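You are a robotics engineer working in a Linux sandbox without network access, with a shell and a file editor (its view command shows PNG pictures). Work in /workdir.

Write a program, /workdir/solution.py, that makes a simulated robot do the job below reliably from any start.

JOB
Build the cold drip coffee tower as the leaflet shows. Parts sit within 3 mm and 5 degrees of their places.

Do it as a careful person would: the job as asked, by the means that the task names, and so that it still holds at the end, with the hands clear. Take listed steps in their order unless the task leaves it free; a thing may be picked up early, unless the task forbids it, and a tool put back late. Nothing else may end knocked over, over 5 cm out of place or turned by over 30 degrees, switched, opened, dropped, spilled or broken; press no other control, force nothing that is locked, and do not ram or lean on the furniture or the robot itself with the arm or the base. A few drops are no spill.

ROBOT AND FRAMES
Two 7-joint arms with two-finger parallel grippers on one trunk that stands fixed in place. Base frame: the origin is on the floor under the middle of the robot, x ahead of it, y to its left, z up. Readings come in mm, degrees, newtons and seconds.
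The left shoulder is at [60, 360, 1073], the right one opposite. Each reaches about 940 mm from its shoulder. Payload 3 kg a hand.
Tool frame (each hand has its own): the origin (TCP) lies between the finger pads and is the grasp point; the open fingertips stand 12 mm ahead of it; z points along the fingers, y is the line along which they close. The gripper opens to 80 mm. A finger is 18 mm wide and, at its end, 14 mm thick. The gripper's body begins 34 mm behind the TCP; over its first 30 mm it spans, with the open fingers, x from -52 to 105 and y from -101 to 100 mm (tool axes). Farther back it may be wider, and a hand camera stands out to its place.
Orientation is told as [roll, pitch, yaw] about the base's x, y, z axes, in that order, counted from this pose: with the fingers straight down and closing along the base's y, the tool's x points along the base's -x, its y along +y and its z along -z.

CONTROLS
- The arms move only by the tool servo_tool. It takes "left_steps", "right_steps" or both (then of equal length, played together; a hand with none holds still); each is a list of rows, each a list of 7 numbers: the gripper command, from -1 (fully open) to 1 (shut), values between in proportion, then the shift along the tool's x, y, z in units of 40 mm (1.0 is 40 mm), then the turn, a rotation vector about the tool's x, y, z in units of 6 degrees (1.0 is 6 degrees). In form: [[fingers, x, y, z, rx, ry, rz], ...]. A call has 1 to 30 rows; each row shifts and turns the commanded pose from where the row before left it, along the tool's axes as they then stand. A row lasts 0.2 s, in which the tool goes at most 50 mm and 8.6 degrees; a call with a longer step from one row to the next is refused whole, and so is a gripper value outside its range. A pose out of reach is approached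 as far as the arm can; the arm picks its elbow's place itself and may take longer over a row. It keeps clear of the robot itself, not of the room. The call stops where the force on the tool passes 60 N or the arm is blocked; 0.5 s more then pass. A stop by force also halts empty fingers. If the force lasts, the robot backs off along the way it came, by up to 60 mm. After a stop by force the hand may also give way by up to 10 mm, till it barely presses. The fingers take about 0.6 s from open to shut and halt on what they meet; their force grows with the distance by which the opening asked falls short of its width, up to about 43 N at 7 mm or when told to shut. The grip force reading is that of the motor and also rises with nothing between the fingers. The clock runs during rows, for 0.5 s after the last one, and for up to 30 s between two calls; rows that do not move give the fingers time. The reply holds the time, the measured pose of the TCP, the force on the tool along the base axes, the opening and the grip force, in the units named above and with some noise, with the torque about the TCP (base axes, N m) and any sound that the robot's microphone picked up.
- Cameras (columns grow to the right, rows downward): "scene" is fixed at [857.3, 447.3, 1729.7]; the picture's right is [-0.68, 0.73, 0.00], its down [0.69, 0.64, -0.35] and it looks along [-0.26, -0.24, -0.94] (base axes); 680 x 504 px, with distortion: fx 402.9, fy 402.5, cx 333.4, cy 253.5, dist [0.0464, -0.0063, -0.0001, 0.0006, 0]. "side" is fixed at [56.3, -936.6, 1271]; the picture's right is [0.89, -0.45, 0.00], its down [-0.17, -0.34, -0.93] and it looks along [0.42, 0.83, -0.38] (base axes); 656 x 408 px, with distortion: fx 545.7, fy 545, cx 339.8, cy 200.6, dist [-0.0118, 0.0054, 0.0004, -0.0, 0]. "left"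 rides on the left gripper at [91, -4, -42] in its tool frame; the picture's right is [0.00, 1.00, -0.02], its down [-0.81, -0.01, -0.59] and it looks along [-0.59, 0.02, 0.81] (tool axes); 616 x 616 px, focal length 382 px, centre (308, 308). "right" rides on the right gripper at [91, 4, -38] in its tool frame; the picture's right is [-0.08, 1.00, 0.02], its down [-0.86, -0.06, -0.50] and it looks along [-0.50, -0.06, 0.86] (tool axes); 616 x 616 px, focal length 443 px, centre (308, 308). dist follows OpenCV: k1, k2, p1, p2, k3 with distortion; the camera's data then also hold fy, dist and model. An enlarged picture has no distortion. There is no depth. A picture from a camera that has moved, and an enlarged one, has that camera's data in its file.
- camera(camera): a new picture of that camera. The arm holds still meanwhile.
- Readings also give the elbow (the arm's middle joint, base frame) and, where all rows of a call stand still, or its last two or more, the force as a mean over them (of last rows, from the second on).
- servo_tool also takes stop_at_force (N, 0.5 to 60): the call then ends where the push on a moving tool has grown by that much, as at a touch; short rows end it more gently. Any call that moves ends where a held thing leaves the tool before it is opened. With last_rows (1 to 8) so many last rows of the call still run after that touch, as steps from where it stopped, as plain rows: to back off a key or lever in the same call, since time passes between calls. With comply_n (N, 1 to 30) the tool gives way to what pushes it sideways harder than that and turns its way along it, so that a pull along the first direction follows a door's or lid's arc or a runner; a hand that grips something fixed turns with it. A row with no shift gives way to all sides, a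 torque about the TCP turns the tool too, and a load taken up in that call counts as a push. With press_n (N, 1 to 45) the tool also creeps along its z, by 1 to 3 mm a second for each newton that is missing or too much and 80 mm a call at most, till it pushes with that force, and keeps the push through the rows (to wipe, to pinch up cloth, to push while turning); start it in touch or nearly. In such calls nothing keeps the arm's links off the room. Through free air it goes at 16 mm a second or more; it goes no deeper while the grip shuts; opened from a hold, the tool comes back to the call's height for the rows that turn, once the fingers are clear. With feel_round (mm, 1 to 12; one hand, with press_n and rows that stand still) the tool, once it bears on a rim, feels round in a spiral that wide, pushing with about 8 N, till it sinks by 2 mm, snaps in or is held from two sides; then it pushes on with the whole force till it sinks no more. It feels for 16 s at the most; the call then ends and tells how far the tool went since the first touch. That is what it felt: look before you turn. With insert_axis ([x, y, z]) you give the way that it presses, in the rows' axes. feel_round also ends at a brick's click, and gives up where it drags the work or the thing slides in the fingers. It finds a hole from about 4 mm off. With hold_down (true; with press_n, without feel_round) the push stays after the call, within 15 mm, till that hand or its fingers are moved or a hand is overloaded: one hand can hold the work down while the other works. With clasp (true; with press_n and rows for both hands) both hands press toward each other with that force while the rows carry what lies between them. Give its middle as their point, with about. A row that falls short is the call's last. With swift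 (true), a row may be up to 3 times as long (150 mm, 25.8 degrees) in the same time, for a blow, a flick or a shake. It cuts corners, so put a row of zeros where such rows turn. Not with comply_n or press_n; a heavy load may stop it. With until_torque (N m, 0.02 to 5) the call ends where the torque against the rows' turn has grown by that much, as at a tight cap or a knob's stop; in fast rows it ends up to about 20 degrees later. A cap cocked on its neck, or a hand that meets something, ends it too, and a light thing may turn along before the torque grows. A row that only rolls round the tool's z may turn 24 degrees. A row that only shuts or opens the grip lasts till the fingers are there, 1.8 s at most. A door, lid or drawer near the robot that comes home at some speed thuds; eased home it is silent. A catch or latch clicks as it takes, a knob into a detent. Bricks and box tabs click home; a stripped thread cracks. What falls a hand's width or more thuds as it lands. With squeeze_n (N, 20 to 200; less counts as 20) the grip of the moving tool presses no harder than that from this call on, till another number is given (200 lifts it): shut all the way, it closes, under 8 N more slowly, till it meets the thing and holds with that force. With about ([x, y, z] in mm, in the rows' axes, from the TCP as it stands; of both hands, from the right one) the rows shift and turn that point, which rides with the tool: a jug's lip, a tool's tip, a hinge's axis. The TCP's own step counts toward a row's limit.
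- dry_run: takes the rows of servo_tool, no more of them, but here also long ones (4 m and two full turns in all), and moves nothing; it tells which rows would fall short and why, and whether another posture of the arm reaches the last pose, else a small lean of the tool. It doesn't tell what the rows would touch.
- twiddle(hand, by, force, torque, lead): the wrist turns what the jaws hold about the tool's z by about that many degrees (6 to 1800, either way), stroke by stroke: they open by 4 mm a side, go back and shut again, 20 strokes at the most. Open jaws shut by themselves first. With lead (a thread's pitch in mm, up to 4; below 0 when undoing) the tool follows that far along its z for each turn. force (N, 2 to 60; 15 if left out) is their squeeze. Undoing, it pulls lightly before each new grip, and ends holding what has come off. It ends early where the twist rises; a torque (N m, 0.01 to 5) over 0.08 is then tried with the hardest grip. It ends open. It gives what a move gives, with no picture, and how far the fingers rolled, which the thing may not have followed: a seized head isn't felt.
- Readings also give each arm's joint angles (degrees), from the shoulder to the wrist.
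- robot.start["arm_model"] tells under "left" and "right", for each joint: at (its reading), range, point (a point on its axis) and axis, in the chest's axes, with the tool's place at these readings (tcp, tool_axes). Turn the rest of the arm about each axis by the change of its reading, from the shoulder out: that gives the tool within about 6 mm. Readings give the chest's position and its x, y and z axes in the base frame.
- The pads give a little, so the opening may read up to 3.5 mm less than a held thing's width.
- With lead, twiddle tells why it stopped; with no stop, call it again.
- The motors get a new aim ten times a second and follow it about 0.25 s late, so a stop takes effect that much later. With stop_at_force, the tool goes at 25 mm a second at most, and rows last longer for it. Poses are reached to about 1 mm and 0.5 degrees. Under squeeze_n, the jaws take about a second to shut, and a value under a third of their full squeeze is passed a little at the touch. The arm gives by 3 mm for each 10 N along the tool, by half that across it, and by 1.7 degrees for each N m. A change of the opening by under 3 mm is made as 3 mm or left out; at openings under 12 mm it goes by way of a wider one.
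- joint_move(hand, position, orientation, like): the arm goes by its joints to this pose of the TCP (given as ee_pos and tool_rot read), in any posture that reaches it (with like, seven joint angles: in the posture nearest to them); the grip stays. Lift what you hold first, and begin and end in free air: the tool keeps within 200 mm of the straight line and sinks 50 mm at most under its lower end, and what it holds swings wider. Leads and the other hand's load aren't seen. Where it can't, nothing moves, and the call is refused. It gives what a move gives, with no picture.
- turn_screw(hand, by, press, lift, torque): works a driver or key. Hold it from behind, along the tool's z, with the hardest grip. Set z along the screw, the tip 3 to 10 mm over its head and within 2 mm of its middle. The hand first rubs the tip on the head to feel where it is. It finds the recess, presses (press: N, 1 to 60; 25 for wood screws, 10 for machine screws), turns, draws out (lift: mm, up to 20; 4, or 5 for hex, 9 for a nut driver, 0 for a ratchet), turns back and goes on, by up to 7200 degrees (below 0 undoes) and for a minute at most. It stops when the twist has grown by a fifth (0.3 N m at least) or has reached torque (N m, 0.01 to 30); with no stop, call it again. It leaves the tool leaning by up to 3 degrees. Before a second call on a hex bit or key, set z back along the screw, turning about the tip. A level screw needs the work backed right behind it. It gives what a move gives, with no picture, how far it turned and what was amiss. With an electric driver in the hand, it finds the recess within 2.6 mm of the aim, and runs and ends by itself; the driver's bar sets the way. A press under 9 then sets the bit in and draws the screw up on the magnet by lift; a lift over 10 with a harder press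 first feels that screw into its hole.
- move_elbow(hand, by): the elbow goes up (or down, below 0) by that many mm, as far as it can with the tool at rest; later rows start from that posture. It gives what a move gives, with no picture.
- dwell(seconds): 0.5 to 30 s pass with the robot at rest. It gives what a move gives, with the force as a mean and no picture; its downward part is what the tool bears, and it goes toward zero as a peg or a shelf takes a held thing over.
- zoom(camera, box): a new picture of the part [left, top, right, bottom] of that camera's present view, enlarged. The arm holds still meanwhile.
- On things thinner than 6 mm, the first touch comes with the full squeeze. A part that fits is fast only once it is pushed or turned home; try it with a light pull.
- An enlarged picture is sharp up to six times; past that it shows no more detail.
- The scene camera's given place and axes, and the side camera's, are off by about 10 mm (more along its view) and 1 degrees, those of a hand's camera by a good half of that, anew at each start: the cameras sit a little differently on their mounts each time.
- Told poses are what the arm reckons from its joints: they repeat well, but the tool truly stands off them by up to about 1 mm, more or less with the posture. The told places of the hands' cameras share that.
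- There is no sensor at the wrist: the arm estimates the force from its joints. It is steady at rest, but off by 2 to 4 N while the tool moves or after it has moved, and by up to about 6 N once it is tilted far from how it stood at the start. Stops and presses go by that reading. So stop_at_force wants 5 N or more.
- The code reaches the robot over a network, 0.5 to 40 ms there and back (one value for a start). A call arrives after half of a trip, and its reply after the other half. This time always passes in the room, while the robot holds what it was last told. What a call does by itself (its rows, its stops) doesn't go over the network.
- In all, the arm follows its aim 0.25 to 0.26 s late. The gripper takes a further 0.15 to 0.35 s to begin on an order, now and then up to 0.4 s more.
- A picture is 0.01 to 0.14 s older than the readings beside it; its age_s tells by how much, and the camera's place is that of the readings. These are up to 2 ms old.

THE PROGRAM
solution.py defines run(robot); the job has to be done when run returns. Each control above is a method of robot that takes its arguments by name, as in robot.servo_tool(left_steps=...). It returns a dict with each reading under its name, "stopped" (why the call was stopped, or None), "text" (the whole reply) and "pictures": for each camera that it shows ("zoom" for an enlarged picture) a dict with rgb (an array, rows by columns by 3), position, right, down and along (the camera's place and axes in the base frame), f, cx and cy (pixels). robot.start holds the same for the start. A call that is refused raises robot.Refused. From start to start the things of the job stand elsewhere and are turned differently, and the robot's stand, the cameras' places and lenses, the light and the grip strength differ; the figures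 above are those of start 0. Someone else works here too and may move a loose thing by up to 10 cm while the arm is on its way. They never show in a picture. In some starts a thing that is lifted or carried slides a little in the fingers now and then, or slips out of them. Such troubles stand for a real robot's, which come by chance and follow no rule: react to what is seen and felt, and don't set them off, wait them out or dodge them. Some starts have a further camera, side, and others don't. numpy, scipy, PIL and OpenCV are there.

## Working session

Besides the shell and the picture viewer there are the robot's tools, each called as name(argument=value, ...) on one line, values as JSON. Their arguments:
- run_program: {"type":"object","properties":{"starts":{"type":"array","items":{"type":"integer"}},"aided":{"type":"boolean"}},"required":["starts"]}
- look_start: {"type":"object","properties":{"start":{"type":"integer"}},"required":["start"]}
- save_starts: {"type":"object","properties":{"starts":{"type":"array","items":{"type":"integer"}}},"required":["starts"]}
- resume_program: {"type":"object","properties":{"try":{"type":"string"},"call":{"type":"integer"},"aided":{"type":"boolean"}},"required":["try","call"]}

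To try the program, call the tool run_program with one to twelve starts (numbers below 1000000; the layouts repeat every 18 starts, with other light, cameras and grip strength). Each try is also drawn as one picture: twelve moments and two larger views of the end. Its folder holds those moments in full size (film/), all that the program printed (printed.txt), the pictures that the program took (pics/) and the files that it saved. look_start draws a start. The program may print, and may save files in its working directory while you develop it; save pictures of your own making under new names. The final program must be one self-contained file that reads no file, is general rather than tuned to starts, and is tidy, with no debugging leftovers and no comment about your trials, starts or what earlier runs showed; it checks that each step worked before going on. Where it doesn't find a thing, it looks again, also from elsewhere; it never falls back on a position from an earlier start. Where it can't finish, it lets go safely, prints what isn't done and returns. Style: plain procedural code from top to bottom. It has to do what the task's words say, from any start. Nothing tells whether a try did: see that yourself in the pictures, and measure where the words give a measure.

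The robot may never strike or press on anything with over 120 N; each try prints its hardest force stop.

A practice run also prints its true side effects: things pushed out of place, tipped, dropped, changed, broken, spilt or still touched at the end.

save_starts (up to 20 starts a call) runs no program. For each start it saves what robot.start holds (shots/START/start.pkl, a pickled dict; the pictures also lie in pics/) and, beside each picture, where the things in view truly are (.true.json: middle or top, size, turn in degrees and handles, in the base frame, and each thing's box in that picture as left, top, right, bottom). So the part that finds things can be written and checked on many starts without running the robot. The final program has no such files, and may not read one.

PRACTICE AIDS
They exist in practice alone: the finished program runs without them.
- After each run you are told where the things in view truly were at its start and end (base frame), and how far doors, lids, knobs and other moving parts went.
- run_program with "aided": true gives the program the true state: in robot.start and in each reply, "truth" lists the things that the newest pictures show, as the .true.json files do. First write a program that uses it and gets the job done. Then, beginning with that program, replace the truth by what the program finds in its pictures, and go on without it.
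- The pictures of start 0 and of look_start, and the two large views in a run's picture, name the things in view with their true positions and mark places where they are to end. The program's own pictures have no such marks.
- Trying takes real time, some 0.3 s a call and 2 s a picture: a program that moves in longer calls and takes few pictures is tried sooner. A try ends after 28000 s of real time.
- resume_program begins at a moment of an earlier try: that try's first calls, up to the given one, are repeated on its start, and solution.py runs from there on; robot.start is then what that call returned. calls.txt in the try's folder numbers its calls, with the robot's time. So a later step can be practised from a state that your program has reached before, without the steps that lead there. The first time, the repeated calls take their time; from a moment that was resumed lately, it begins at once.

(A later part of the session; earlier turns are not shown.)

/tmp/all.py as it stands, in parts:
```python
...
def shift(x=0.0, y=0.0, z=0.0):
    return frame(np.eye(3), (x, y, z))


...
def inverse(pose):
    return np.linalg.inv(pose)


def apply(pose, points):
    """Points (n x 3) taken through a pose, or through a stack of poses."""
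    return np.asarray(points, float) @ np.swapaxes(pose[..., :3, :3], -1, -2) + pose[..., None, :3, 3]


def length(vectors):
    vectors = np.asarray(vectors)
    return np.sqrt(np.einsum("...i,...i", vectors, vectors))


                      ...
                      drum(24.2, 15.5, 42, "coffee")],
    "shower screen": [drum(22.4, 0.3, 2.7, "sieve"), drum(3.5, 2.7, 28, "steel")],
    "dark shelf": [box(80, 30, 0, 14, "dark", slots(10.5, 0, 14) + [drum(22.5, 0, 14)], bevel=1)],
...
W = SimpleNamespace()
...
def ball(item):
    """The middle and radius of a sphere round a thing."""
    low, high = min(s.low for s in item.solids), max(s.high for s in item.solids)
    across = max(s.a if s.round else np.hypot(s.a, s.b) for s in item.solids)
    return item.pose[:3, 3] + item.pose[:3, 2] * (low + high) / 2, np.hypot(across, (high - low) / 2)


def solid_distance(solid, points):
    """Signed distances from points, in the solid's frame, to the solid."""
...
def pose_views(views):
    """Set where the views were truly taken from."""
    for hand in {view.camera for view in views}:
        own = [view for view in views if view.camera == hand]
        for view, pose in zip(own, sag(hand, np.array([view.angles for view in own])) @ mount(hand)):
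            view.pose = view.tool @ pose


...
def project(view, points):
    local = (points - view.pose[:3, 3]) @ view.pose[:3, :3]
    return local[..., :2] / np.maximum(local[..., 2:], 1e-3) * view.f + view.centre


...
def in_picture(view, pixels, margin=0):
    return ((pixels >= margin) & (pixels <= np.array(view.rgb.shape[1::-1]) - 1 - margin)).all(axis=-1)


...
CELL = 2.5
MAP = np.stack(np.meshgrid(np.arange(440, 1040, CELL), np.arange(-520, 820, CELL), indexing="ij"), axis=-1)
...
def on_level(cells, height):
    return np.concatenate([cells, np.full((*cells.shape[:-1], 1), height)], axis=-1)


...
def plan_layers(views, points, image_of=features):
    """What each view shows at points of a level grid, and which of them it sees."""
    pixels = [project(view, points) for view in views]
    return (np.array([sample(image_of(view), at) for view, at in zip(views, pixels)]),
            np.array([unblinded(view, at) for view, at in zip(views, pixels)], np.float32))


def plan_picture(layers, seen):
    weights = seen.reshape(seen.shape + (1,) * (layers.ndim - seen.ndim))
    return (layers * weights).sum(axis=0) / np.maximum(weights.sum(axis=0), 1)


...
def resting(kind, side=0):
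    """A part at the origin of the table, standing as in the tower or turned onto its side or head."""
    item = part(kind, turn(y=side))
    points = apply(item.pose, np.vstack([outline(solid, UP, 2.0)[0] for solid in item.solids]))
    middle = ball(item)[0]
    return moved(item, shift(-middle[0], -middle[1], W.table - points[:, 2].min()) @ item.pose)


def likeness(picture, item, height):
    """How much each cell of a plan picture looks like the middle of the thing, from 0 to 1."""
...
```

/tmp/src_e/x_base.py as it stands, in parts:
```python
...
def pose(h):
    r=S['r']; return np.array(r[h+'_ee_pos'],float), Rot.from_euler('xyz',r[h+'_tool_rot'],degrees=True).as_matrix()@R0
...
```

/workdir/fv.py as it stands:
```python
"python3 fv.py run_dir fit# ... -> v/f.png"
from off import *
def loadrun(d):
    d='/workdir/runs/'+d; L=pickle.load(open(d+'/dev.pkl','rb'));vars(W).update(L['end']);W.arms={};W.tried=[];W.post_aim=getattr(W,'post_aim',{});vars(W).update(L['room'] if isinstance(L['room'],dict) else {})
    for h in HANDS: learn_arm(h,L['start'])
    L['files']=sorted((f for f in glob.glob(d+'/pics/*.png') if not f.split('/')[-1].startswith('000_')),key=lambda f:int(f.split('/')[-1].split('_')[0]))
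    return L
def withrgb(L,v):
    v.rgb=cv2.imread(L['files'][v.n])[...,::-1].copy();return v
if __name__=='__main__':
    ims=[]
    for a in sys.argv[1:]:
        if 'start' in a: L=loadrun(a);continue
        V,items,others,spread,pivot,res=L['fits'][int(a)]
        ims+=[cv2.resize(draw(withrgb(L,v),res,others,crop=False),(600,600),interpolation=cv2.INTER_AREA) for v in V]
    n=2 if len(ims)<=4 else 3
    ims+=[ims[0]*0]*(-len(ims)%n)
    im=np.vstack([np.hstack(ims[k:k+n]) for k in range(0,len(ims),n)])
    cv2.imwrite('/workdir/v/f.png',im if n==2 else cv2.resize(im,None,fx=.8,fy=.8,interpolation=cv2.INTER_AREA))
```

```bash
cd /workdir && cat src/2_vision.py
```

```text
# ---------------------------------------------------------------------------------------------
# Pictures, and fitting shapes to their edges
# ---------------------------------------------------------------------------------------------

# Brightness counts for less than the two colour differences, because shadows change it.
FEATURES = np.array([[0.12, 0.12, 0.12], [1.0, -1.0, 0.0], [0.0, 1.0, -1.0]], np.float32)


def camera_pose(picture):
    axes = np.array([picture["right"], picture["down"], picture["along"]], float).T
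    return frame(Rotation.from_matrix(axes).as_matrix(), picture["position"])


def mount(hand):
    """The pose of a hand's camera in its tool frame."""
    return shift(*W.trim[hand][:3]) @ turn(*W.trim[hand][3:6]) @ W.told_mount[hand]


def sag(hand, angles):
    """For rows of joint readings, how the tool stands off its told pose through the joints' small offsets."""
    poses = forward(hand, np.vstack([angles, angles + W.trim[hand][6:]]))[0]
    return inverse(poses[:len(angles)]) @ poses[len(angles):]


def pose_views(views):
    """Set where the views were truly taken from."""
    for hand in {view.camera for view in views}:
        own = [view for view in views if view.camera == hand]
        for view, pose in zip(own, sag(hand, np.array([view.angles for view in own])) @ mount(hand)):
            view.pose = view.tool @ pose


def make_view(picture, camera):
    """A picture with where it was taken from and the parts of the robot that may hide things in it."""
    view = SimpleNamespace(rgb=np.asarray(picture["rgb"]), camera=camera, f=picture["f"],
                           centre=np.array([picture["cx"], picture["cy"]]) - 0.5)
    if camera in HANDS:
        view.angles, view.tool = angles_now(camera), camera_pose(picture) @ inverse(W.told_mount[camera])
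        view.blinds = robot_now(other(camera)) + robot_now(camera)[-9:-2]
        pose_views([view])
        if camera in W.post_aim and is_at(camera, W.post[camera]):
            view.pose = W.post_aim[camera] @ view.pose
    else:
        view.pose, view.blinds = W.scene, robot_now("left") + robot_now("right")
    return view


def project(view, points):
    local = (points - view.pose[:3, 3]) @ view.pose[:3, :3]
    return local[..., :2] / np.maximum(local[..., 2:], 1e-3) * view.f + view.centre


def rays_through(view, pixels):
    return unit(np.c_[(pixels - view.centre) / view.f, np.ones(len(pixels))] @ view.pose[:3, :3].T)


def in_picture(view, pixels, margin=0):
    return ((pixels >= margin) & (pixels <= np.array(view.rgb.shape[1::-1]) - 1 - margin)).all(axis=-1)


def sample(image, pixels):
    pixels = np.clip(pixels, -1, 4000).astype(np.float32)
    return cv2.remap(image, pixels[..., 0], pixels[..., 1], cv2.INTER_LINEAR, borderMode=cv2.BORDER_REPLICATE)


def features(view):
    """How each pixel differs from the table's colour."""
    if not hasattr(view, "features"):
        view.features = (view.rgb / W.white[view.camera] - 1).astype(np.float32) @ FEATURES.T
    return view.features


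def expected_edges(view, items, others):
    """The points on the things where the view should show an edge: place, pixel, normal and colour step.

    Pale wood that stands up from the table may be in deep shade, so it has darker steps as well.
    """
    eye, points, ways, stuffs = view.pose[:3, 3], [], [], []
    for item in items:
        spacing = max(0.8, 4 * length(ball(item)[0] - eye) / view.f)
        for solid in item.solids:
            local, way = outline(solid, (eye - item.pose[:3, 3]) @ item.pose[:3, :3], spacing)
            points.append(apply(item.pose, local))
            ways.append(way @ item.pose[:3, :3].T)
            stuffs += [str(solid.stuff)] * len(local)
    keep = in_picture(view, project(view, np.vstack(points)), 5)
    points, ways, stuffs = np.vstack(points)[keep], np.vstack(ways)[keep], np.array(stuffs)[keep]
    pixels = project(view, points)
    normals = unit(project(view, points + 0.1 * ways) - pixels)[:, ::-1] * (1, -1)
    beside = np.vstack([pixels + offset * normals for offset in (-2.5, -0.25, 0.25, 2.5)])
    depth, colour = render([*items, *others, *view.blinds], eye, rays_through(view, beside))
    depth, colour = depth.reshape(4, -1), (colour @ FEATURES.T).reshape(4, -1, 3)
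    step = colour[2] - colour[1]
    alone = length(colour[1] - colour[0]) + length(colour[3] - colour[2]) < 0.5 * length(step)
    keep = alone & (length(step) > 0.03) & (np.maximum(depth[1], depth[2]) > length(points - eye) - 1)
    shade = np.where((depth[1] < depth[2])[:, None], colour[1], -colour[2])
    shade *= ((stuffs == "pale") & (points[:, 2] > W.table + 22))[:, None]
    return SimpleNamespace(points=points[keep], pixels=pixels[keep], normals=normals[keep],
                           steps=np.array([(step + share * shade)[keep] for share in (0, 0.55, 0.8)]),
                           shiny=np.isin(stuffs[keep], ("steel", "sieve")))


def edge_strengths(view, edges, reach):
    """For each edge point and each pixel offset along its normal, the share of its colour step seen there."""
    offsets = np.arange(-reach, reach + 1)[None, :, None]
    across = edges.pixels[:, None] + offsets * edges.normals[:, None]
    along = edges.normals[:, None, ::-1] * (1, -1)
    profile = sum(sample(features(view), across + k * along) for k in (-1.5, 0, 1.5)) / 3
    slope = 4.0 * ndimage.gaussian_filter1d(profile, 1.1, axis=1, order=1)
    size = length(edges.steps)[..., None]
    seen = np.einsum("nlc,knc->knl", slope, edges.steps) / size
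    strength = (seen * np.abs(seen) / np.maximum(size, 0.12)).max(axis=0) / (length(slope) + 1e-6)
    strength[edges.shiny] = abs(slope[edges.shiny, :, 0]) / 0.09
    return np.maximum(strength, 0) * in_picture(view, across, 1)


def measure_edges(views, items, others, pivot, spread):
    """Edge strengths in all views, with how far each edge moves for each of the fit's unknowns."""
    found = []
    for view in views:
        edges = expected_edges(view, items, others)
        if len(edges.points):
            seen = apply(inverse(view.pose), edges.points)
            pull = np.c_[edges.normals, -(edges.normals * seen[:, :2]).sum(axis=1) / seen[:, 2]]
            pull = (pull * view.f / seen[:, 2:]) @ view.pose[:3, :3].T
            arms, local = apply(inverse(pivot), edges.points), pull @ pivot[:3, :3]
            stretch = apply(inverse(items[0].pose), edges.points) * (pull @ items[0].pose[:3, :3])
            slopes = np.c_[local, np.radians(np.cross(arms, local)), stretch[:, :2].sum(axis=1), stretch[:, 2]]
            found.append((view, edges, slopes))
    if not found:
        return None
    slopes = np.vstack([entry[2] for entry in found])
    reach = int(np.clip(np.percentile(2.5 * length(slopes * spread) + length(slopes[:, :3]), 90), 6, 140))
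    weights = np.concatenate([np.clip(length(edges.steps[0]) / 0.25, 0.3, 1) for _, edges, _ in found])
    return np.vstack([edge_strengths(view, edges, reach) for view, edges, _ in found]), slopes, weights


def search_edges(strength, slopes, weights, spread):
    """The change of the unknowns that lays most edge points on edges, by a narrowing random search."""
    pick = W.random.permutation(len(slopes))[:400]
    score, slopes = (np.minimum(strength[pick], 0.6) * weights[pick, None]).astype(np.float32), slopes[pick]
    reach, rows = score.shape[1] // 2, np.arange(len(pick))
    best, scatter = np.zeros((1, len(spread))), 1.0
    for _ in range(8):
        blur = 0.15 * scatter * np.median(length(slopes * spread))
        soft = ndimage.gaussian_filter1d(ndimage.maximum_filter1d(score, 1 + 2 * int(blur), axis=1), blur + 0.5, axis=1)
        tries = best[W.random.integers(len(best), size=900)] + scatter * W.random.normal(size=(900, len(spread)))
        tries = np.vstack([best, tries * (spread > 1e-6)])
        columns = np.clip(np.rint((tries * spread) @ slopes.T).astype(int) + reach, 0, 2 * reach)
        merit = soft[rows, columns].mean(axis=1) * (1 - 0.01 * (tries ** 2).sum(axis=1))
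        best, scatter = tries[np.argsort(-merit)[:20]], 0.6 * scatter
    return best[0] * spread


def edge_offsets(strength):
    """The offset of the nearest clear edge from each edge point, and whether there is one."""
    reach, rows = strength.shape[1] // 2, np.arange(len(strength))
    inner = strength[:, 1:-1]
    peaks = inner * (inner >= strength[:, :-2]) * (inner > strength[:, 2:])
    column = np.argmax(peaks / (1 + (np.arange(1 - reach, reach) / 3.0) ** 2), axis=1)
    before, top, after = (strength[rows, column + k] for k in range(3))
    fine = np.clip(0.5 * (after - before) / np.maximum(2 * top - before - after, 1e-6), -1, 1)
    return column + 1 - reach + fine, peaks[rows, column] > 0.22


def motion_of(change, pivot):
    return pivot @ shift(*change[:3]) @ turn(*change[3:6]) @ inverse(pivot)


def fit(views, items, others, spread, pivot=None):
    """Move things together, as one body, onto their edges in the views.

    spread is how far they may be off: shifts and turns in the pivot's axes and, if given, changes of the two
    scales. Returns the fitted things, the change, the share of their edges that was seen, and the normal
    equations that these edges set for the change.
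    """
    spread = np.r_[spread, np.zeros(8 - len(spread))] + 1e-9
    pivot = shift(*ball(items[0])[0]) if pivot is None else pivot
    result = SimpleNamespace(items=items, share=0.0, count=0, change=np.zeros(8))
    for searched in (1.0, 0.2, 0.0, 0.0):
        measured = measure_edges(views, result.items, others, pivot, searched * spread)
        if measured is None:
            return SimpleNamespace(items=items, share=0.0, count=0, change=np.zeros(8))
        strength, slopes, weights = measured
        if searched:
            result.change += search_edges(strength, slopes, weights, searched * spread)
        else:
            offsets, clear = edge_offsets(strength)
            noise = np.hypot(0.5, 0.25 * length(slopes[:, :3]))
            slopes, wanted = slopes / noise[:, None], (offsets + slopes @ result.change) / noise
            for _ in range(6):
                misses = wanted - slopes @ result.change
                trust = 0.2 * weights * clear / (1 + misses ** 2 / 2) ** 2
                result.normal, result.pull = slopes.T @ (trust[:, None] * slopes), slopes.T @ (trust * wanted)
                result.change = np.linalg.solve(result.normal + np.diag(spread ** -2.0), result.pull)
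            result.share, result.count = np.average(clear & (abs(misses) < 2.2), weights=weights), len(weights)
        result.items = [thing([scaled(solid, *(1 + result.change[6:])) for solid in item.solids],
                              motion_of(result.change, pivot) @ item.pose, item.kind) for item in items]
    return result


def best_fit(views, items, others, spread, pivot=None):
    """A fit within the usual spread or, where that leaves edges unseen, a clearly better one from farther off."""
    best = fit(views, items, others, spread, pivot)
    for widening in (3, 7):
        if best.share < 0.6:
            far = fit(views, items, others, np.where(np.array(spread) > 1.5, widening, 1) * spread, pivot)
            far = fit(views, far.items, others, spread, pivot)
            best = far if far.share > best.share + 0.1 and far.count > 0.6 * best.count else best
    return best
```

```bash
cd /workdir && cat off.py | head -40; cat > t10.py <<'E'
"crops of the screen in survey views"
from fv import *
import json,re
def truth_of(run,name='shower screen'):
    s=int(run.split('start')[1])%18
    return None
run=sys.argv[1]; p=np.array(eval(sys.argv[2]),float)
L=loadrun(run); V=[withrgb(L,v) for v in L['views'][:12]]; pose_views(V)
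ims=[]
for v in V:
    px=project(v,p)
    if in_picture(v,px):
        im=cv2.getRectSubPix(v.rgb[...,::-1].copy(),(100,100),tuple(map(float,px)))
        im=cv2.resize(im,None,fx=4,fy=4,interpolation=cv2.INTER_CUBIC); cv2.putText(im,'%s%d %d'%(v.camera[0],v.n,length(p-v.pose[:3,3])),(5,20),0,.6,(0,0,255),2); ims.append(im)
ims+=[ims[0]*0]*(-len(ims)%3)
cv2.imwrite(sys.argv[3],np.vstack([np.hstack(ims[k:k+3]) for k in range(0,len(ims),3)]))
E
export OMP_NUM_THREADS=1; python3 t10.py 027_start54 815,-113,700 v/a.png; python3 t10.py 027_start66 902,-210,726 v/b.png; ls runs/027_start54
```

```text
import glob,pickle,time,sys
import tools
from tools import truth,mont
exec(compile(''.join(open(f).read() for f in sorted(glob.glob('/workdir/src/[0-9]_*.py'))),'/tmp/all.py','exec'))
open('/tmp/all.py','w').write(''.join(open(f).read() for f in sorted(glob.glob('/workdir/src/[0-9]_*.py'))))
np.set_printoptions(suppress=True,precision=2,linewidth=200,legacy='1.25')
NAMES={'base':'tower base','upright':'tower upright','carafe':'glass carafe'}
def boot(s):
    st=W.reply=pickle.load(open(f'/workdir/shots/{s}/start.pkl','rb'));W.arms={};W.held={};W.table=0;W.post_aim={};W.tried=[]
    W.random=np.random.default_rng(0);W.trim={h:np.zeros(13) for h in HANDS}
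    for h in HANDS: learn_arm(h,st)
    W.told_mount={h:inverse(tool_now(h))@camera_pose(st['pictures'][h]) for h in HANDS}
def load(s):
    boot(s);V=[]
    for l in pickle.load(open(f'/workdir/runs/00{8 if s==5 else 7}_start{s}/log.pkl','rb')):
        if l['tag']=='over': W.reply=l['r'];V.append(make_view(l['pic'],l['h']))
    return V
def draw(view,items,others=(),k=2,crop=True,gain=None):
    e=expected_edges(view,items,others)
    im=np.clip(view.rgb[...,::-1]*(gain or 150/W.white[view.camera].mean()),0,255).astype(np.uint8)
    lo,hi=np.zeros(2,int),np.array(im.shape[1::-1])
    if crop and len(e.points):
        c=(e.pixels.min(0)+e.pixels.max(0))/2;r=np.ptp(e.pixels,axis=0).max()/2+14
        lo=np.maximum(c-r,0).astype(int);hi=np.minimum(c+r,hi).astype(int)
    im=im[lo[1]:hi[1],lo[0]:hi[0]];k=900/max(im.shape[:2]);im=cv2.resize(im,None,fx=k,fy=k,interpolation=cv2.INTER_CUBIC)
    if len(e.points):
        o,c=edge_offsets(edge_strengths(view,e,6))
        for p,oo,cc in zip(e.pixels,o,c):
            cv2.circle(im,tuple(np.rint((p-lo+.5)*k-.5).astype(int).tolist()),2,(0,255,0) if cc and abs(oo)<1.5 else (0,0,255),-1)
    return im
STARTS=[0,1,2,3,5,6,8,10,11,12,14,15,16]
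def sv(s):
    w,V,things,pts=pickle.load(open(f'/tmp/sv{s}.pkl','rb'));vars(W).update(w);return V,things,pts
calls.txt
dev.pkl
dev.txt
film
film.png
pics
printed.txt
solution.py
```

View /workdir/v/a.png

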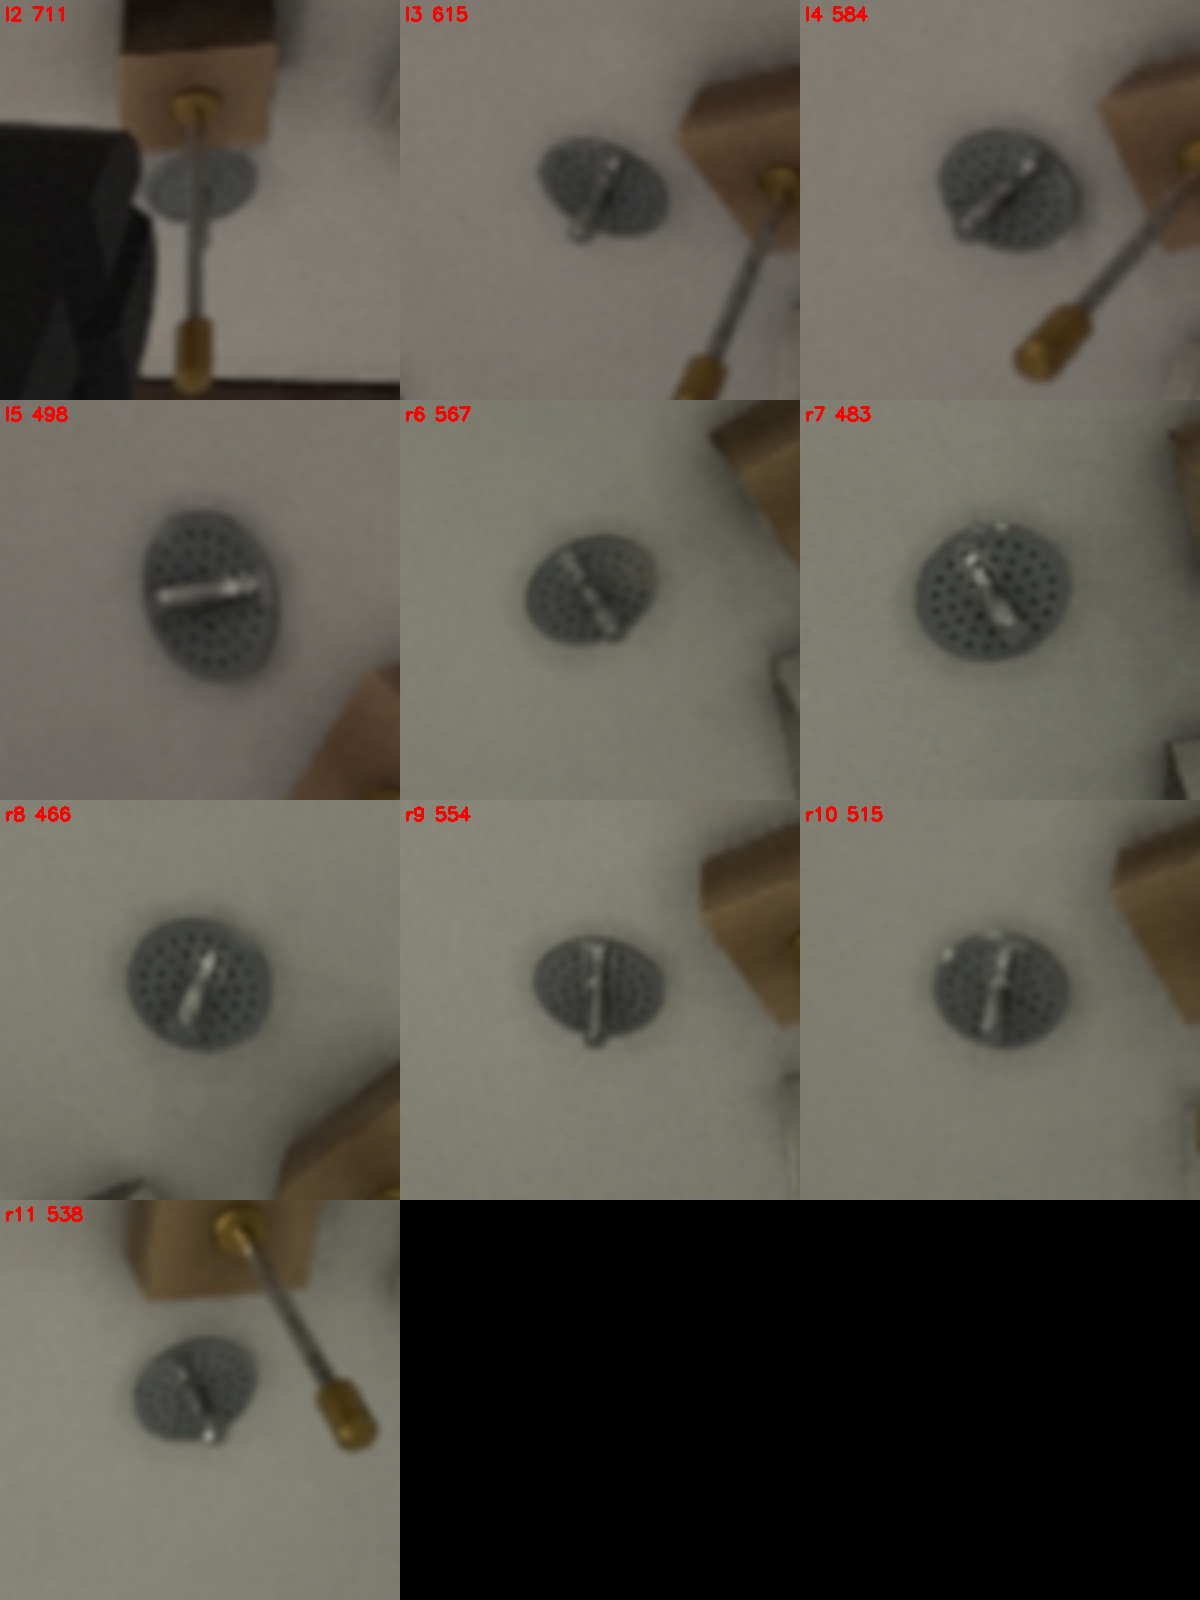

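View /workdir/v/b.png

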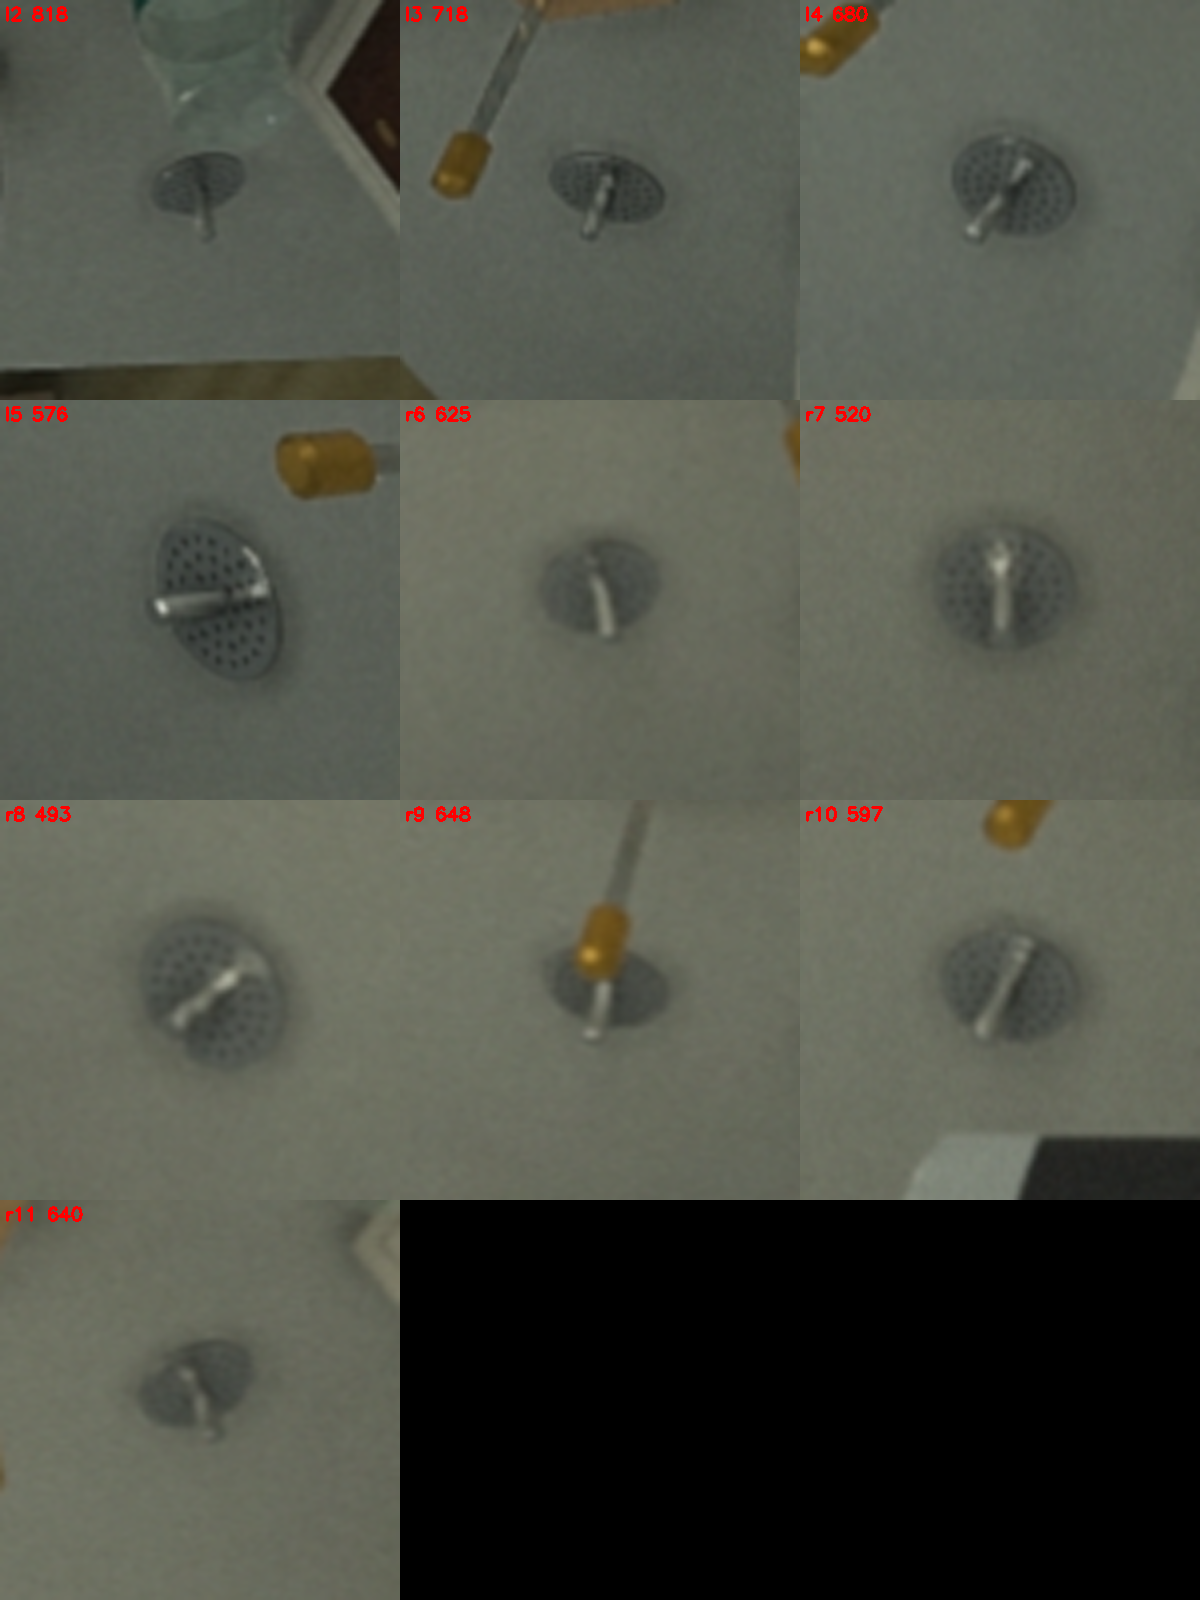

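```bash
cd /workdir && ls -d runs/*/dev.pkl | tr '\n' ' '; grep -n "shower screen\|sieve" src/1_shapes.py; cat src/8_job.py
```

```text
runs/009_start0/dev.pkl runs/009_start2/dev.pkl runs/011_start0/dev.pkl runs/011_start2/dev.pkl runs/011_start3/dev.pkl runs/011_start5/dev.pkl runs/012_start0/dev.pkl runs/012_start2/dev.pkl runs/012_start3/dev.pkl runs/012_start5/dev.pkl runs/014_start0/dev.pkl runs/014_start2/dev.pkl runs/014_start3/dev.pkl runs/014_start5/dev.pkl runs/015_start0/dev.pkl runs/015_start1/dev.pkl runs/015_start4/dev.pkl runs/015_start6/dev.pkl runs/015_start7/dev.pkl runs/015_start8/dev.pkl runs/015_start9/dev.pkl runs/018_start0/dev.pkl runs/018_start10/dev.pkl runs/018_start11/dev.pkl runs/018_start12/dev.pkl runs/018_start13/dev.pkl runs/018_start14/dev.pkl runs/018_start16/dev.pkl runs/018_start17/dev.pkl runs/018_start4/dev.pkl runs/018_start6/dev.pkl runs/018_start7/dev.pkl runs/018_start8/dev.pkl runs/024_start1/dev.pkl runs/024_start11/dev.pkl runs/024_start12/dev.pkl runs/024_start13/dev.pkl runs/024_start15/dev.pkl runs/024_start2/dev.pkl runs/024_start27/dev.pkl runs/024_start3/dev.pkl runs/024_start30/dev.pkl runs/024_start4/dev.pkl runs/024_start5/dev.pkl runs/024_start9/dev.pkl runs/025_start13/dev.pkl runs/025_start27/dev.pkl runs/025_start36/dev.pkl runs/025_start37/dev.pkl runs/025_start40/dev.pkl runs/025_start45/dev.pkl runs/025_start46/dev.pkl runs/025_start47/dev.pkl runs/025_start48/dev.pkl runs/025_start50/dev.pkl runs/025_start52/dev.pkl runs/025_start53/dev.pkl runs/027_start30/dev.pkl runs/027_start37/dev.pkl runs/027_start45/dev.pkl runs/027_start48/dev.pkl runs/027_start53/dev.pkl runs/027_start54/dev.pkl runs/027_start55/dev.pkl runs/027_start63/dev.pkl runs/027_start64/dev.pkl runs/027_start65/dev.pkl runs/027_start66/dev.pkl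 runs/027_start68/dev.pkl 100:    "shower screen": [drum(22.4, 0.3, 2.7, "sieve"), drum(3.5, 2.7, 28, "steel")],
112:           "steel": (1.1, 1.1, 1.1), "sieve": (0.9, 0.9, 0.9), "pad": (0.3, 0.3, 0.3), "finger": (1.05, 1.05, 1.05)}
# ---------------------------------------------------------------------------------------------
# The job
# ---------------------------------------------------------------------------------------------

# Offsets at which a close fit is tried, and how many setbacks are borne.
PECKS = [(0, 0), (0, 0), (1.5, 1), (-1.5, 1), (0, -2), (-3, -1), (3, -1), (0, 3.5)]
PATIENCE = 12
AWKWARD = 12


def grip(name, move):
    """Close on a part, and tell from the opening whether it is held."""
    set_opening(move.hand, 0)
    if not -4.5 < W.reply[move.hand + "_gripper_width"] - move.grasp.width < (1.2 if name == "carafe" else 3.5):
        set_opening(move.hand, open_for([move.grasp])[0])
        return False
    W.held[move.hand] = SimpleNamespace(**vars(move.grasp), name=name, hand=move.hand)
    return True


def let_go(hand, lift, back):
    """Open just enough to free the part, least of all between the uprights or in the glass, and draw back."""
    name, tool = W.held.pop(hand).name, tool_now(hand)
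    set_opening(hand, W.reply[hand + "_gripper_width"] + (3.3 if name in ("carafe", "shower screen") else 5.5))
    if name == "carafe":
        # Should the fingers rub on the uprights, sliding down as well as back leaves the tower in its place.
        glide(hand, raised(tool, 5 * tool[2, 2] - 3, 5), 1)
    glide(hand, raised(tool, lift, back), 6)


def pick(name, move):
    """Take a part, looking at it twice on the way in, and lift it unless it is on the tower."""
    hand, item, in_tower = move.hand, W.items[name], on_tower(name)
    leaning = abs(lean(item.pose) - np.array(RESTS[item.kind])).min() > 0.5
    spread = [2, 2, 0.6, leaning, leaning, 2 * (20 < lean(item.pose) < 160 or not item.solids[0].round)]
    set_opening(hand, open_for([move.grasp], 5 if in_tower else 8)[0])
    travel(hand, move.angles)
    command("dwell", seconds=0.5)
    start = tool_now(hand)
    for station, step in (((3, 25) if in_tower else NEAR, 5), ((0, 0), 2)):
        seen = any(refit([look(camera, ball(item)[0], ball(item)[1] + 30)], name, spread, beyond=doubt)
                   for camera, doubt in ((hand, 0), (other(hand), 5), ("scene", 8)))
        target = raised(W.items[name].pose @ move.turn @ move.grasp.pose, *station)
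        if not seen or misfit(name, item.pose)[0] > 10 or glide(hand, target, step, force=6):
            glide(hand, start, 6)
            raise Setback(f"the {name} is not where it was")
    if not grip(name, move):
        glide(hand, start, 6)
        raise Setback(f"the fingers missed the {name}")
    if not in_tower:
        glide(hand, raised(tool_now(hand), 50), 4)


def hand_over(name, move):
    taker, giver = move.hand, other(move.hand)
    travel(giver, move.offer)
    command("dwell", seconds=0.5)
    sight_held(giver)
    set_opening(taker, open_for([move.grasp], 12)[0])
    travel(taker, move.angles)
    command("dwell", seconds=0.5)
    refit([look(taker)], name, [2, 2, 2, 0.5, 0.5, 0.5], tool_now(taker))
    target = W.items[name].pose @ move.turn @ move.grasp.pose
    glide(taker, raised(target, 0, 35), 5, force=7)
    if glide(taker, target, 3, force=7) or not grip(name, move):
        glide(taker, raised(target, 0, 60))
        raise Setback(f"the other hand missed the {name}")
    let_go(giver, 0, 60)
    travel(giver, W.post[giver])


def sight_held(hand):
    """Measure how a part sits in the fingers. Where it has slid far, the way ahead has to be planned anew."""
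    name = W.held[hand].name
    before = W.items[name]
    views = [look(camera, ball(before)[0], ball(before)[1] + 40) for camera in (hand, other(hand), "scene")]
    refit(views, name, PLAY, tool_now(hand))
    if max(misfit(name, before.pose)) > 6:
        raise Setback(f"the {name} has slid in the fingers")


def line_up(name, move, offset):
    """Bring a held part to an offset from its seat, looking and correcting until it is there."""
    for _ in range(4):
        sight_joint(name, move.hand)
        goal = seat_of(name) @ shift(*offset) @ move.turn
        if max(misfit(name, tool_now(move.hand) @ inverse(move.grasp.pose))) > 7:
            raise Setback(f"the {name} has slid in the fingers")
        if max(misfit(name, goal)) < 3:
            return settle(move.hand, goal @ W.held[move.hand].pose)
        glide(move.hand, goal @ W.held[move.hand].pose, 5, force=8)
    raise Setback(f"the {name} does not come over its seat")


def enter(name, move, gate):
    """Ease a held part into a close fit. Where it lands on the rim, feel for the way in, or else begin anew."""
    hand = move.hand
    for x, y in PECKS:
        line_up(name, move, (x, y, gate + 3.5))
        above = tool_now(hand)
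        if not glide(hand, raised(above, -12), 0.5, force=7) or over_seat(name) < max(gate - 7, 0.35 * gate):
            return
        rim = over_seat(name)
        feel_down(hand)
        if over_seat(name) < max(gate - 7, 0.65 * gate) or (gate < 10 and over_seat(name) < rim - 2.5):
            return correct(W.built, shift(*(W.items[name].pose - seat_of(name))[:2, 3]))
        glide(hand, raised(tool_now(hand), gate + 4 - over_seat(name)), 3)
    raise Setback(f"the {name} does not go into its seat")


def insert(name, move):
    """Lower a held part through its close fits until the seat bears it, and see that it is there."""
    hand = move.hand
    for gate in W.tall * np.array(STEPS[W.items[name].kind].gates):
        if over_seat(name) > max(gate - 7, 0.35 * gate):
            enter(name, move, gate)
    for _ in range(3):
        seated = raised(tool_now(hand), -over_seat(name))
        if over_seat(name) > 1.5 and (over_seat(name) < 4 or not glide(hand, raised(seated, 3), 3, force=7)):
            glide(hand, raised(seated, -6), 0.5, force=5)
        sight_joint(name, hand)
        note("before release", name, move)
        if over_seat(name) < 3.3:
            return
        settle(hand, shift(z=over_seat(name) + 1.5) @ seat_of(name) @ move.turn @ W.held[hand].pose)
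    raise Setback(f"the {name} sticks above its seat")


def place(name, move):
    hand = move.hand
    if not on_tower(name):
        travel(hand, move.angles)
        command("dwell", seconds=0.5)
    try:
        insert(name, move)
    except Setback:
        if hand in W.held:
            glide(hand, raised(tool_now(hand), max(hover_height(W.items[name].kind) - over_seat(name), 0)), 4, force=12)
        glide(hand, raised(tool_now(hand), 25, 80), 5, force=12)
        raise
    let_go(hand, *AWAY)
    sight_joint(name, hand)
    note("after release", name, move)
    distance, angle = misfit(name, seat_of(name) @ move.turn)
    if distance > 3.5 or angle > 4:
        raise Setback(f"the {name} sits askew")


def lay_down(name, move, spot):
    hand = move.hand
    travel(hand, move.angles)
    command("dwell", seconds=0.5)
    sight_held(hand)
    target = spot @ move.turn @ W.held[hand].pose
    if glide(hand, raised(target, 30), 5, force=7) or glide(hand, raised(target, 6), 3, force=7):
        glide(hand, raised(tool_now(hand), 50))
        raise Setback(f"there is no room to put the {name} down")
    glide(hand, raised(target, -6), 0.5, force=5)
    let_go(hand, 25, 50)
    W.items[name] = moved(W.items[name], spot)


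def fetch(name, way):
    """Get a part into the hand and the grasp in which it is to be placed."""
    W.at_hand = name
    if not way:
        raise Setback(f"no free way was found for the {name}")
    W.tried += way
    travel(other(way[0].hand), W.post[other(way[0].hand)])
    if not W.held:
        pick(name, way[0])
    for move in way[1:-1]:
        hand_over(name, move)


def relay(name, cost):
    """Move a part that is awkward to install from where it is to a better spot. Tells whether it did."""
    spot, way = plan_relay(name, cost) if cost > AWKWARD else (None, ())
    if way:
        fetch(name, way)
        lay_down(name, way[-1], spot)
        W.tried = []
    return bool(way)


def put_aside():
    """Put whatever is held down on a free spot."""
    for name in {hold.name for hold in W.held.values()}:
        if not relay(name, np.inf):
            raise Setback(f"no spot was found for the {name}")


def install(name):
    if any(hold.name != name for hold in W.held.values()):
        put_aside()
    if W.held or not is_seated(name):
        way, cost = plan(name)
        if relay(name, cost):
            way, cost = plan(name)
        fetch(name, way)
        place(name, way[-1])
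    W.items[name] = moved(W.items[name], seat_of(name))
    W.built.append(name)
    W.tried = []


def make_way(name):
    """Move a part early if it will be awkward to take once the tower has grown."""
    put_aside()
    relay(name, np.mean([cost_in_turn(name, shift(x, y) @ W.items[name].pose) for x, y in ((3, 0), (-2, 3), (-2, -3))]))


def is_seated(name):
    distance, angle = misfit(name, seat_of(name))
    return distance < 3 and angle < 4


def take_stock():
    """See where the tower is and that its parts are in place, and find again a part that got away."""
    missed = sight_tower()
    if "base" in missed:
        search("base")
        missed = sight_tower()
    if not W.held and W.at_hand not in W.built:
        missed.append(W.at_hand)
    for name in sorted(set(missed) - {"base"}, key=ORDER.index):
        search(name)
        if name in W.built and not is_seated(name):
            W.built.remove(name)


def still_to_do():
    return [name for name in ORDER if name not in W.built]


def build():
    """Install the parts in the leaflet's order, taking stock after each setback and at the end."""
    waiting = ORDER[2:]
    for attempt in range(PATIENCE):
        try:
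            if attempt:
                take_stock()
            if not still_to_do():
                return
            while waiting:
                make_way(waiting[0])
                del waiting[0]
            for name in still_to_do():
                install(name)
        except (Setback, W.robot.Refused) as setback:
            print("Setback:", setback)


def withdraw():
    """Put down whatever is still held, and take the hands clear."""
    try:
        put_aside()
    except Setback:
        for hand in list(W.held):
            glide(hand, raised(tool_now(hand), W.table - tool_now(hand)[2, 3]), 3, force=6)
            let_go(hand, 25, 50)
    stand_back()


def begin(robot):
    vars(W).clear()
    W.robot, W.reply, W.random, W.lens = robot, robot.start, np.random.default_rng(0), robot.start["pictures"]
    W.arms, W.told_mount, W.post, W.post_aim = {}, {}, {}, {}
    W.items, W.sides, W.held, W.tried, W.built, W.at_hand = {}, {}, {}, [], ["base"], "base"
    W.grip, W.trim = {hand: -1.0 for hand in HANDS}, {hand: np.zeros(13) for hand in HANDS}
    W.scene, W.table = camera_pose(W.lens["scene"]), 0.0
    for hand in HANDS:
        learn_arm(hand, robot.start)
        W.told_mount[hand] = inverse(tool_now(hand)) @ camera_pose(W.lens[hand])


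def run(robot):
    begin(robot)
    try:
        survey()
        order_uprights()
        build()
        withdraw()
    except (Setback, robot.Refused) as setback:
        print("Setback:", setback)
    print("Not done: " + ", ".join(still_to_do()) if still_to_do() else "The tower is built.")
```

```bash
cd /workdir && cp -r src /tmp/src_f && cat > t11.py <<'E'
"screen cues on all stored surveys"
from fv import *
R={}
for d in sorted(glob.glob('runs/0*/dev.pkl')):
    r=d.split('/')[1]
    if int(r[:3])>=15: R[int(r.split('start')[1])]=r
def roundness(picture, seen, radius):
    """How much of a round edge of that radius lies round each cell"""
    grey = picture
    gx, gy = (ndimage.gaussian_filter(grey, 0.7, order=o) for o in ((1, 0), (0, 1)))
    tot=0
    for a in np.radians(np.arange(0,360,15)):
        c,s=np.cos(a),np.sin(a)
        e=np.clip((abs(gx*c+gy*s) if ABS else gx*c+gy*s)-2*abs(gy*c-gx*s),0,CL)/CL
        tot=tot+ndimage.shift(e,(-radius*c/CELL,-radius*s/CELL),order=1)
    return tot/24
def rank(score,p,others):
    floor = on_level(MAP, W.table + 5);score=score.copy()
    for other in others:
        near = length(floor - ball(other)[0]) < ball(other)[1] + 20
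        local = apply(inverse(other.pose), floor[near])
        score[near] *= np.min([solid_distance(solid, local) for solid in other.solids], axis=0) > 8
    d=length(MAP-p[:2]);t=score[d<12].max();score[d<35]=-1;f=score.max();n=0
    while score.max()>t and n<20:
        c=np.unravel_index(score.argmax(),score.shape);score[length(MAP-MAP[c])<35]=-1;n+=1
    return '%2d %.3f/%.3f=%5.2f'%(n,t,f,t/f)
if __name__=='__main__':
  for s,r in sorted(R.items())[int(sys.argv[1])::2]:
    L=loadrun(r)
    if 'views' not in L: continue
    V=[withrgb(L,v) for v in L['views'][:12]]; pose_views(V)
    items=L['states'][0][3]['items'] if L['states'] else W.items
    p={54:np.array([815,-113]),66:np.array([902,-210])}.get(s,ball(items['shower screen'])[0])
    others=[v for k,v in items.items() if k!='shower screen']
    points=on_level(MAP,W.table+2)
    sp=cv2.GaussianBlur(plan_picture(*plan_layers(V, points, speckle)), (0, 0), 12 / CELL)*100
    layers,seen=plan_layers(V,points);pic=plan_picture(layers,seen)
    out=[rank(sp,p,others),rank(likeness(pic,resting('shower screen'),W.table+2),p,others)]
    for ABS,CL in((0,.005),(0,.01),(1,.005)):
        out.append(rank(roundness(pic[...,0],seen,22.4*W.wide),p,others))
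    print(r,' | '.join(out),flush=True)
E
export OMP_NUM_THREADS=1; (python3 t11.py 0 > /tmp/a.txt 2>&1 &  python3 t11.py 1 > /tmp/b.txt 2>&1; wait); cat /tmp/a.txt /tmp/b.txt
```

```text
018_start0  0 0.373/0.135= 2.77 | 10 0.210/0.353= 0.59 |  0 0.865/0.806= 1.07 |  0 0.833/0.729= 1.14 |  0 0.865/0.853= 1.01
024_start2  0 0.520/0.101= 5.15 | 20 0.000/0.314= 0.00 |  2 0.614/0.920= 0.67 |  2 0.521/0.810= 0.64 |  1 0.832/0.920= 0.91
024_start4  0 0.783/0.224= 3.49 |  0 0.416/0.318= 1.31 |  0 0.943/0.598= 1.58 |  0 0.931/0.508= 1.83 |  0 0.944/0.794= 1.19
018_start6  0 0.594/0.147= 4.04 | 20 0.010/0.259= 0.04 |  4 0.547/0.908= 0.60 |  2 0.515/0.817= 0.63 |  1 0.751/0.908= 0.83
018_start8  0 0.635/0.099= 6.43 | 20 0.000/0.306= 0.00 |  2 0.610/0.967= 0.63 |  1 0.554/0.927= 0.60 |  1 0.854/0.969= 0.88
018_start10  0 0.746/0.151= 4.94 | 20 0.000/0.304= 0.00 |  1 0.682/0.747= 0.91 |  1 0.651/0.711= 0.92 |  2 0.733/0.776= 0.95
024_start12  0 0.146/0.080= 1.83 |  0 0.402/0.317= 1.27 |  0 0.947/0.842= 1.12 |  0 0.926/0.770= 1.20 |  0 0.947/0.847= 1.12
018_start14  0 0.127/0.100= 1.27 |  0 0.449/0.282= 1.59 |  0 0.981/0.928= 1.06 |  0 0.969/0.872= 1.11 |  0 0.981/0.928= 1.06
018_start16  0 0.293/0.125= 2.34 |  0 0.450/0.331= 1.36 |  0 0.881/0.825= 1.07 |  0 0.869/0.742= 1.17 |  0 0.881/0.826= 1.07
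025_start27  0 0.656/0.091= 7.24 | 20 0.000/0.245= 0.00 |  2 0.585/0.846= 0.69 |  2 0.526/0.795= 0.66 |  2 0.665/0.846= 0.79
025_start36  0 0.103/0.091= 1.13 |  0 0.414/0.285= 1.46 |  0 0.991/0.643= 1.54 |  0 0.987/0.571= 1.73 |  0 0.991/0.825= 1.20
025_start40  0 0.347/0.166= 2.10 |  0 0.367/0.301= 1.22 |  0 0.970/0.851= 1.14 |  0 0.939/0.712= 1.32 |  0 0.970/0.851= 1.14
025_start46  0 0.547/0.150= 3.66 | 20 0.117/0.324= 0.36 |  0 0.987/0.743= 1.33 |  0 0.980/0.655= 1.50 |  0 0.987/0.746= 1.32
027_start48  0 0.108/0.076= 1.42 |  0 0.497/0.314= 1.58 |  0 0.999/0.850= 1.17 |  0 0.992/0.756= 1.31 |  0 0.999/0.850= 1.17
025_start52  0 0.204/0.083= 2.46 |  5 0.189/0.253= 0.75 |  1 0.805/0.851= 0.95 |  1 0.740/0.771= 0.96 |  1 0.829/0.858= 0.97
027_start54  4 0.040/0.056= 0.71 |  0 0.509/0.343= 1.48 |  0 0.998/0.648= 1.54 |  0 0.997/0.511= 1.95 |  0 0.998/0.924= 1.08
027_start63  0 0.521/0.072= 7.26 | 20 0.000/0.297= 0.00 |  1 0.698/0.906= 0.77 |  1 0.606/0.888= 0.68 |  1 0.831/0.906= 0.92
027_start65  0 0.301/0.104= 2.88 |  0 0.484/0.344= 1.40 |  0 0.994/0.817= 1.22 |  0 0.989/0.764= 1.29 |  0 0.994/0.823= 1.21
027_start68  0 0.205/0.174= 1.18 |  0 0.388/0.323= 1.20 |  0 0.946/0.870= 1.09 |  0 0.925/0.782= 1.18 |  0 0.946/0.873= 1.08
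024_start1  3 0.089/0.116= 0.77 |  0 0.494/0.364= 1.36 |  0 0.990/0.946= 1.05 |  0 0.985/0.873= 1.13 |  0 0.990/0.946= 1.05
024_start3  0 1.032/0.269= 3.83 | 20 0.057/0.311= 0.18 |  1 0.655/0.658= 1.00 |  0 0.626/0.552= 1.14 |  1 0.714/0.762= 0.94
024_start5  0 0.824/0.174= 4.73 | 20 0.000/0.309= 0.00 |  1 0.605/0.986= 0.61 |  1 0.559/0.974= 0.57 |  1 0.917/0.986= 0.93
018_start7  0 0.336/0.089= 3.77 |  0 0.481/0.309= 1.55 |  1 0.916/0.961= 0.95 |  0 0.908/0.887= 1.02 |  1 0.916/0.961= 0.95
024_start9  0 0.476/0.082= 5.80 | 20 0.007/0.294= 0.02 |  1 0.694/0.839= 0.83 |  1 0.583/0.776= 0.75 |  2 0.710/0.839= 0.85
024_start11  0 0.565/0.161= 3.51 |  0 0.340/0.318= 1.07 |  0 0.994/0.929= 1.07 |  0 0.985/0.858= 1.15 |  0 0.994/0.929= 1.07
025_start13  0 0.608/0.143= 4.24 | 20 0.000/0.257= 0.00 |  1 0.619/0.927= 0.67 |  1 0.570/0.874= 0.65 |  1 0.720/0.927= 0.78
024_start15  0 0.944/0.152= 6.21 |  0 0.345/0.310= 1.11 |  0 0.864/0.825= 1.05 |  0 0.815/0.714= 1.14 |  0 0.864/0.849= 1.02
018_start17  0 0.515/0.119= 4.32 | 18 0.130/0.258= 0.51 |  1 0.775/0.975= 0.79 |  1 0.737/0.962= 0.77 |  1 0.805/0.975= 0.83
027_start30  0 0.143/0.061= 2.34 |  0 0.332/0.303= 1.10 |  0 0.911/0.810= 1.12 |  0 0.885/0.756= 1.17 |  0 0.911/0.829= 1.10
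027_start37  0 0.180/0.095= 1.90 |  0 0.439/0.283= 1.55 |  0 0.975/0.934= 1.04 |  0 0.963/0.848= 1.14 |  0 0.975/0.934= 1.04
027_start45  0 0.743/0.071=10.52 | 20 0.000/0.319= 0.00 |  1 0.641/0.914= 0.70 |  1 0.591/0.893= 0.66 |  1 0.850/0.933= 0.91
025_start47  0 0.444/0.113= 3.93 | 10 0.205/0.313= 0.65 |  1 0.801/0.935= 0.86 |  1 0.713/0.868= 0.82 |  1 0.803/0.935= 0.86
025_start50  0 0.336/0.241= 1.40 | 20 0.129/0.279= 0.46 |  1 0.711/0.931= 0.76 |  1 0.645/0.901= 0.72 |  1 0.718/0.931= 0.77
027_start53  0 1.110/0.353= 3.15 | 20 0.084/0.297= 0.28 |  1 0.802/0.894= 0.90 |  1 0.765/0.826= 0.93 |  1 0.837/0.894= 0.94
027_start55  0 0.139/0.099= 1.41 |  0 0.483/0.279= 1.73 |  0 0.982/0.884= 1.11 |  0 0.964/0.806= 1.20 |  0 0.982/0.884= 1.11
027_start64  0 0.793/0.185= 4.28 |  9 0.214/0.308= 0.69 |  0 0.946/0.747= 1.27 |  0 0.924/0.637= 1.45 |  0 0.946/0.747= 1.27
027_start66  5 0.022/0.057= 0.39 |  1 0.270/0.347= 0.78 |  1 0.880/0.948= 0.93 |  1 0.837/0.908= 0.92 |  1 0.880/0.948= 0.93
```

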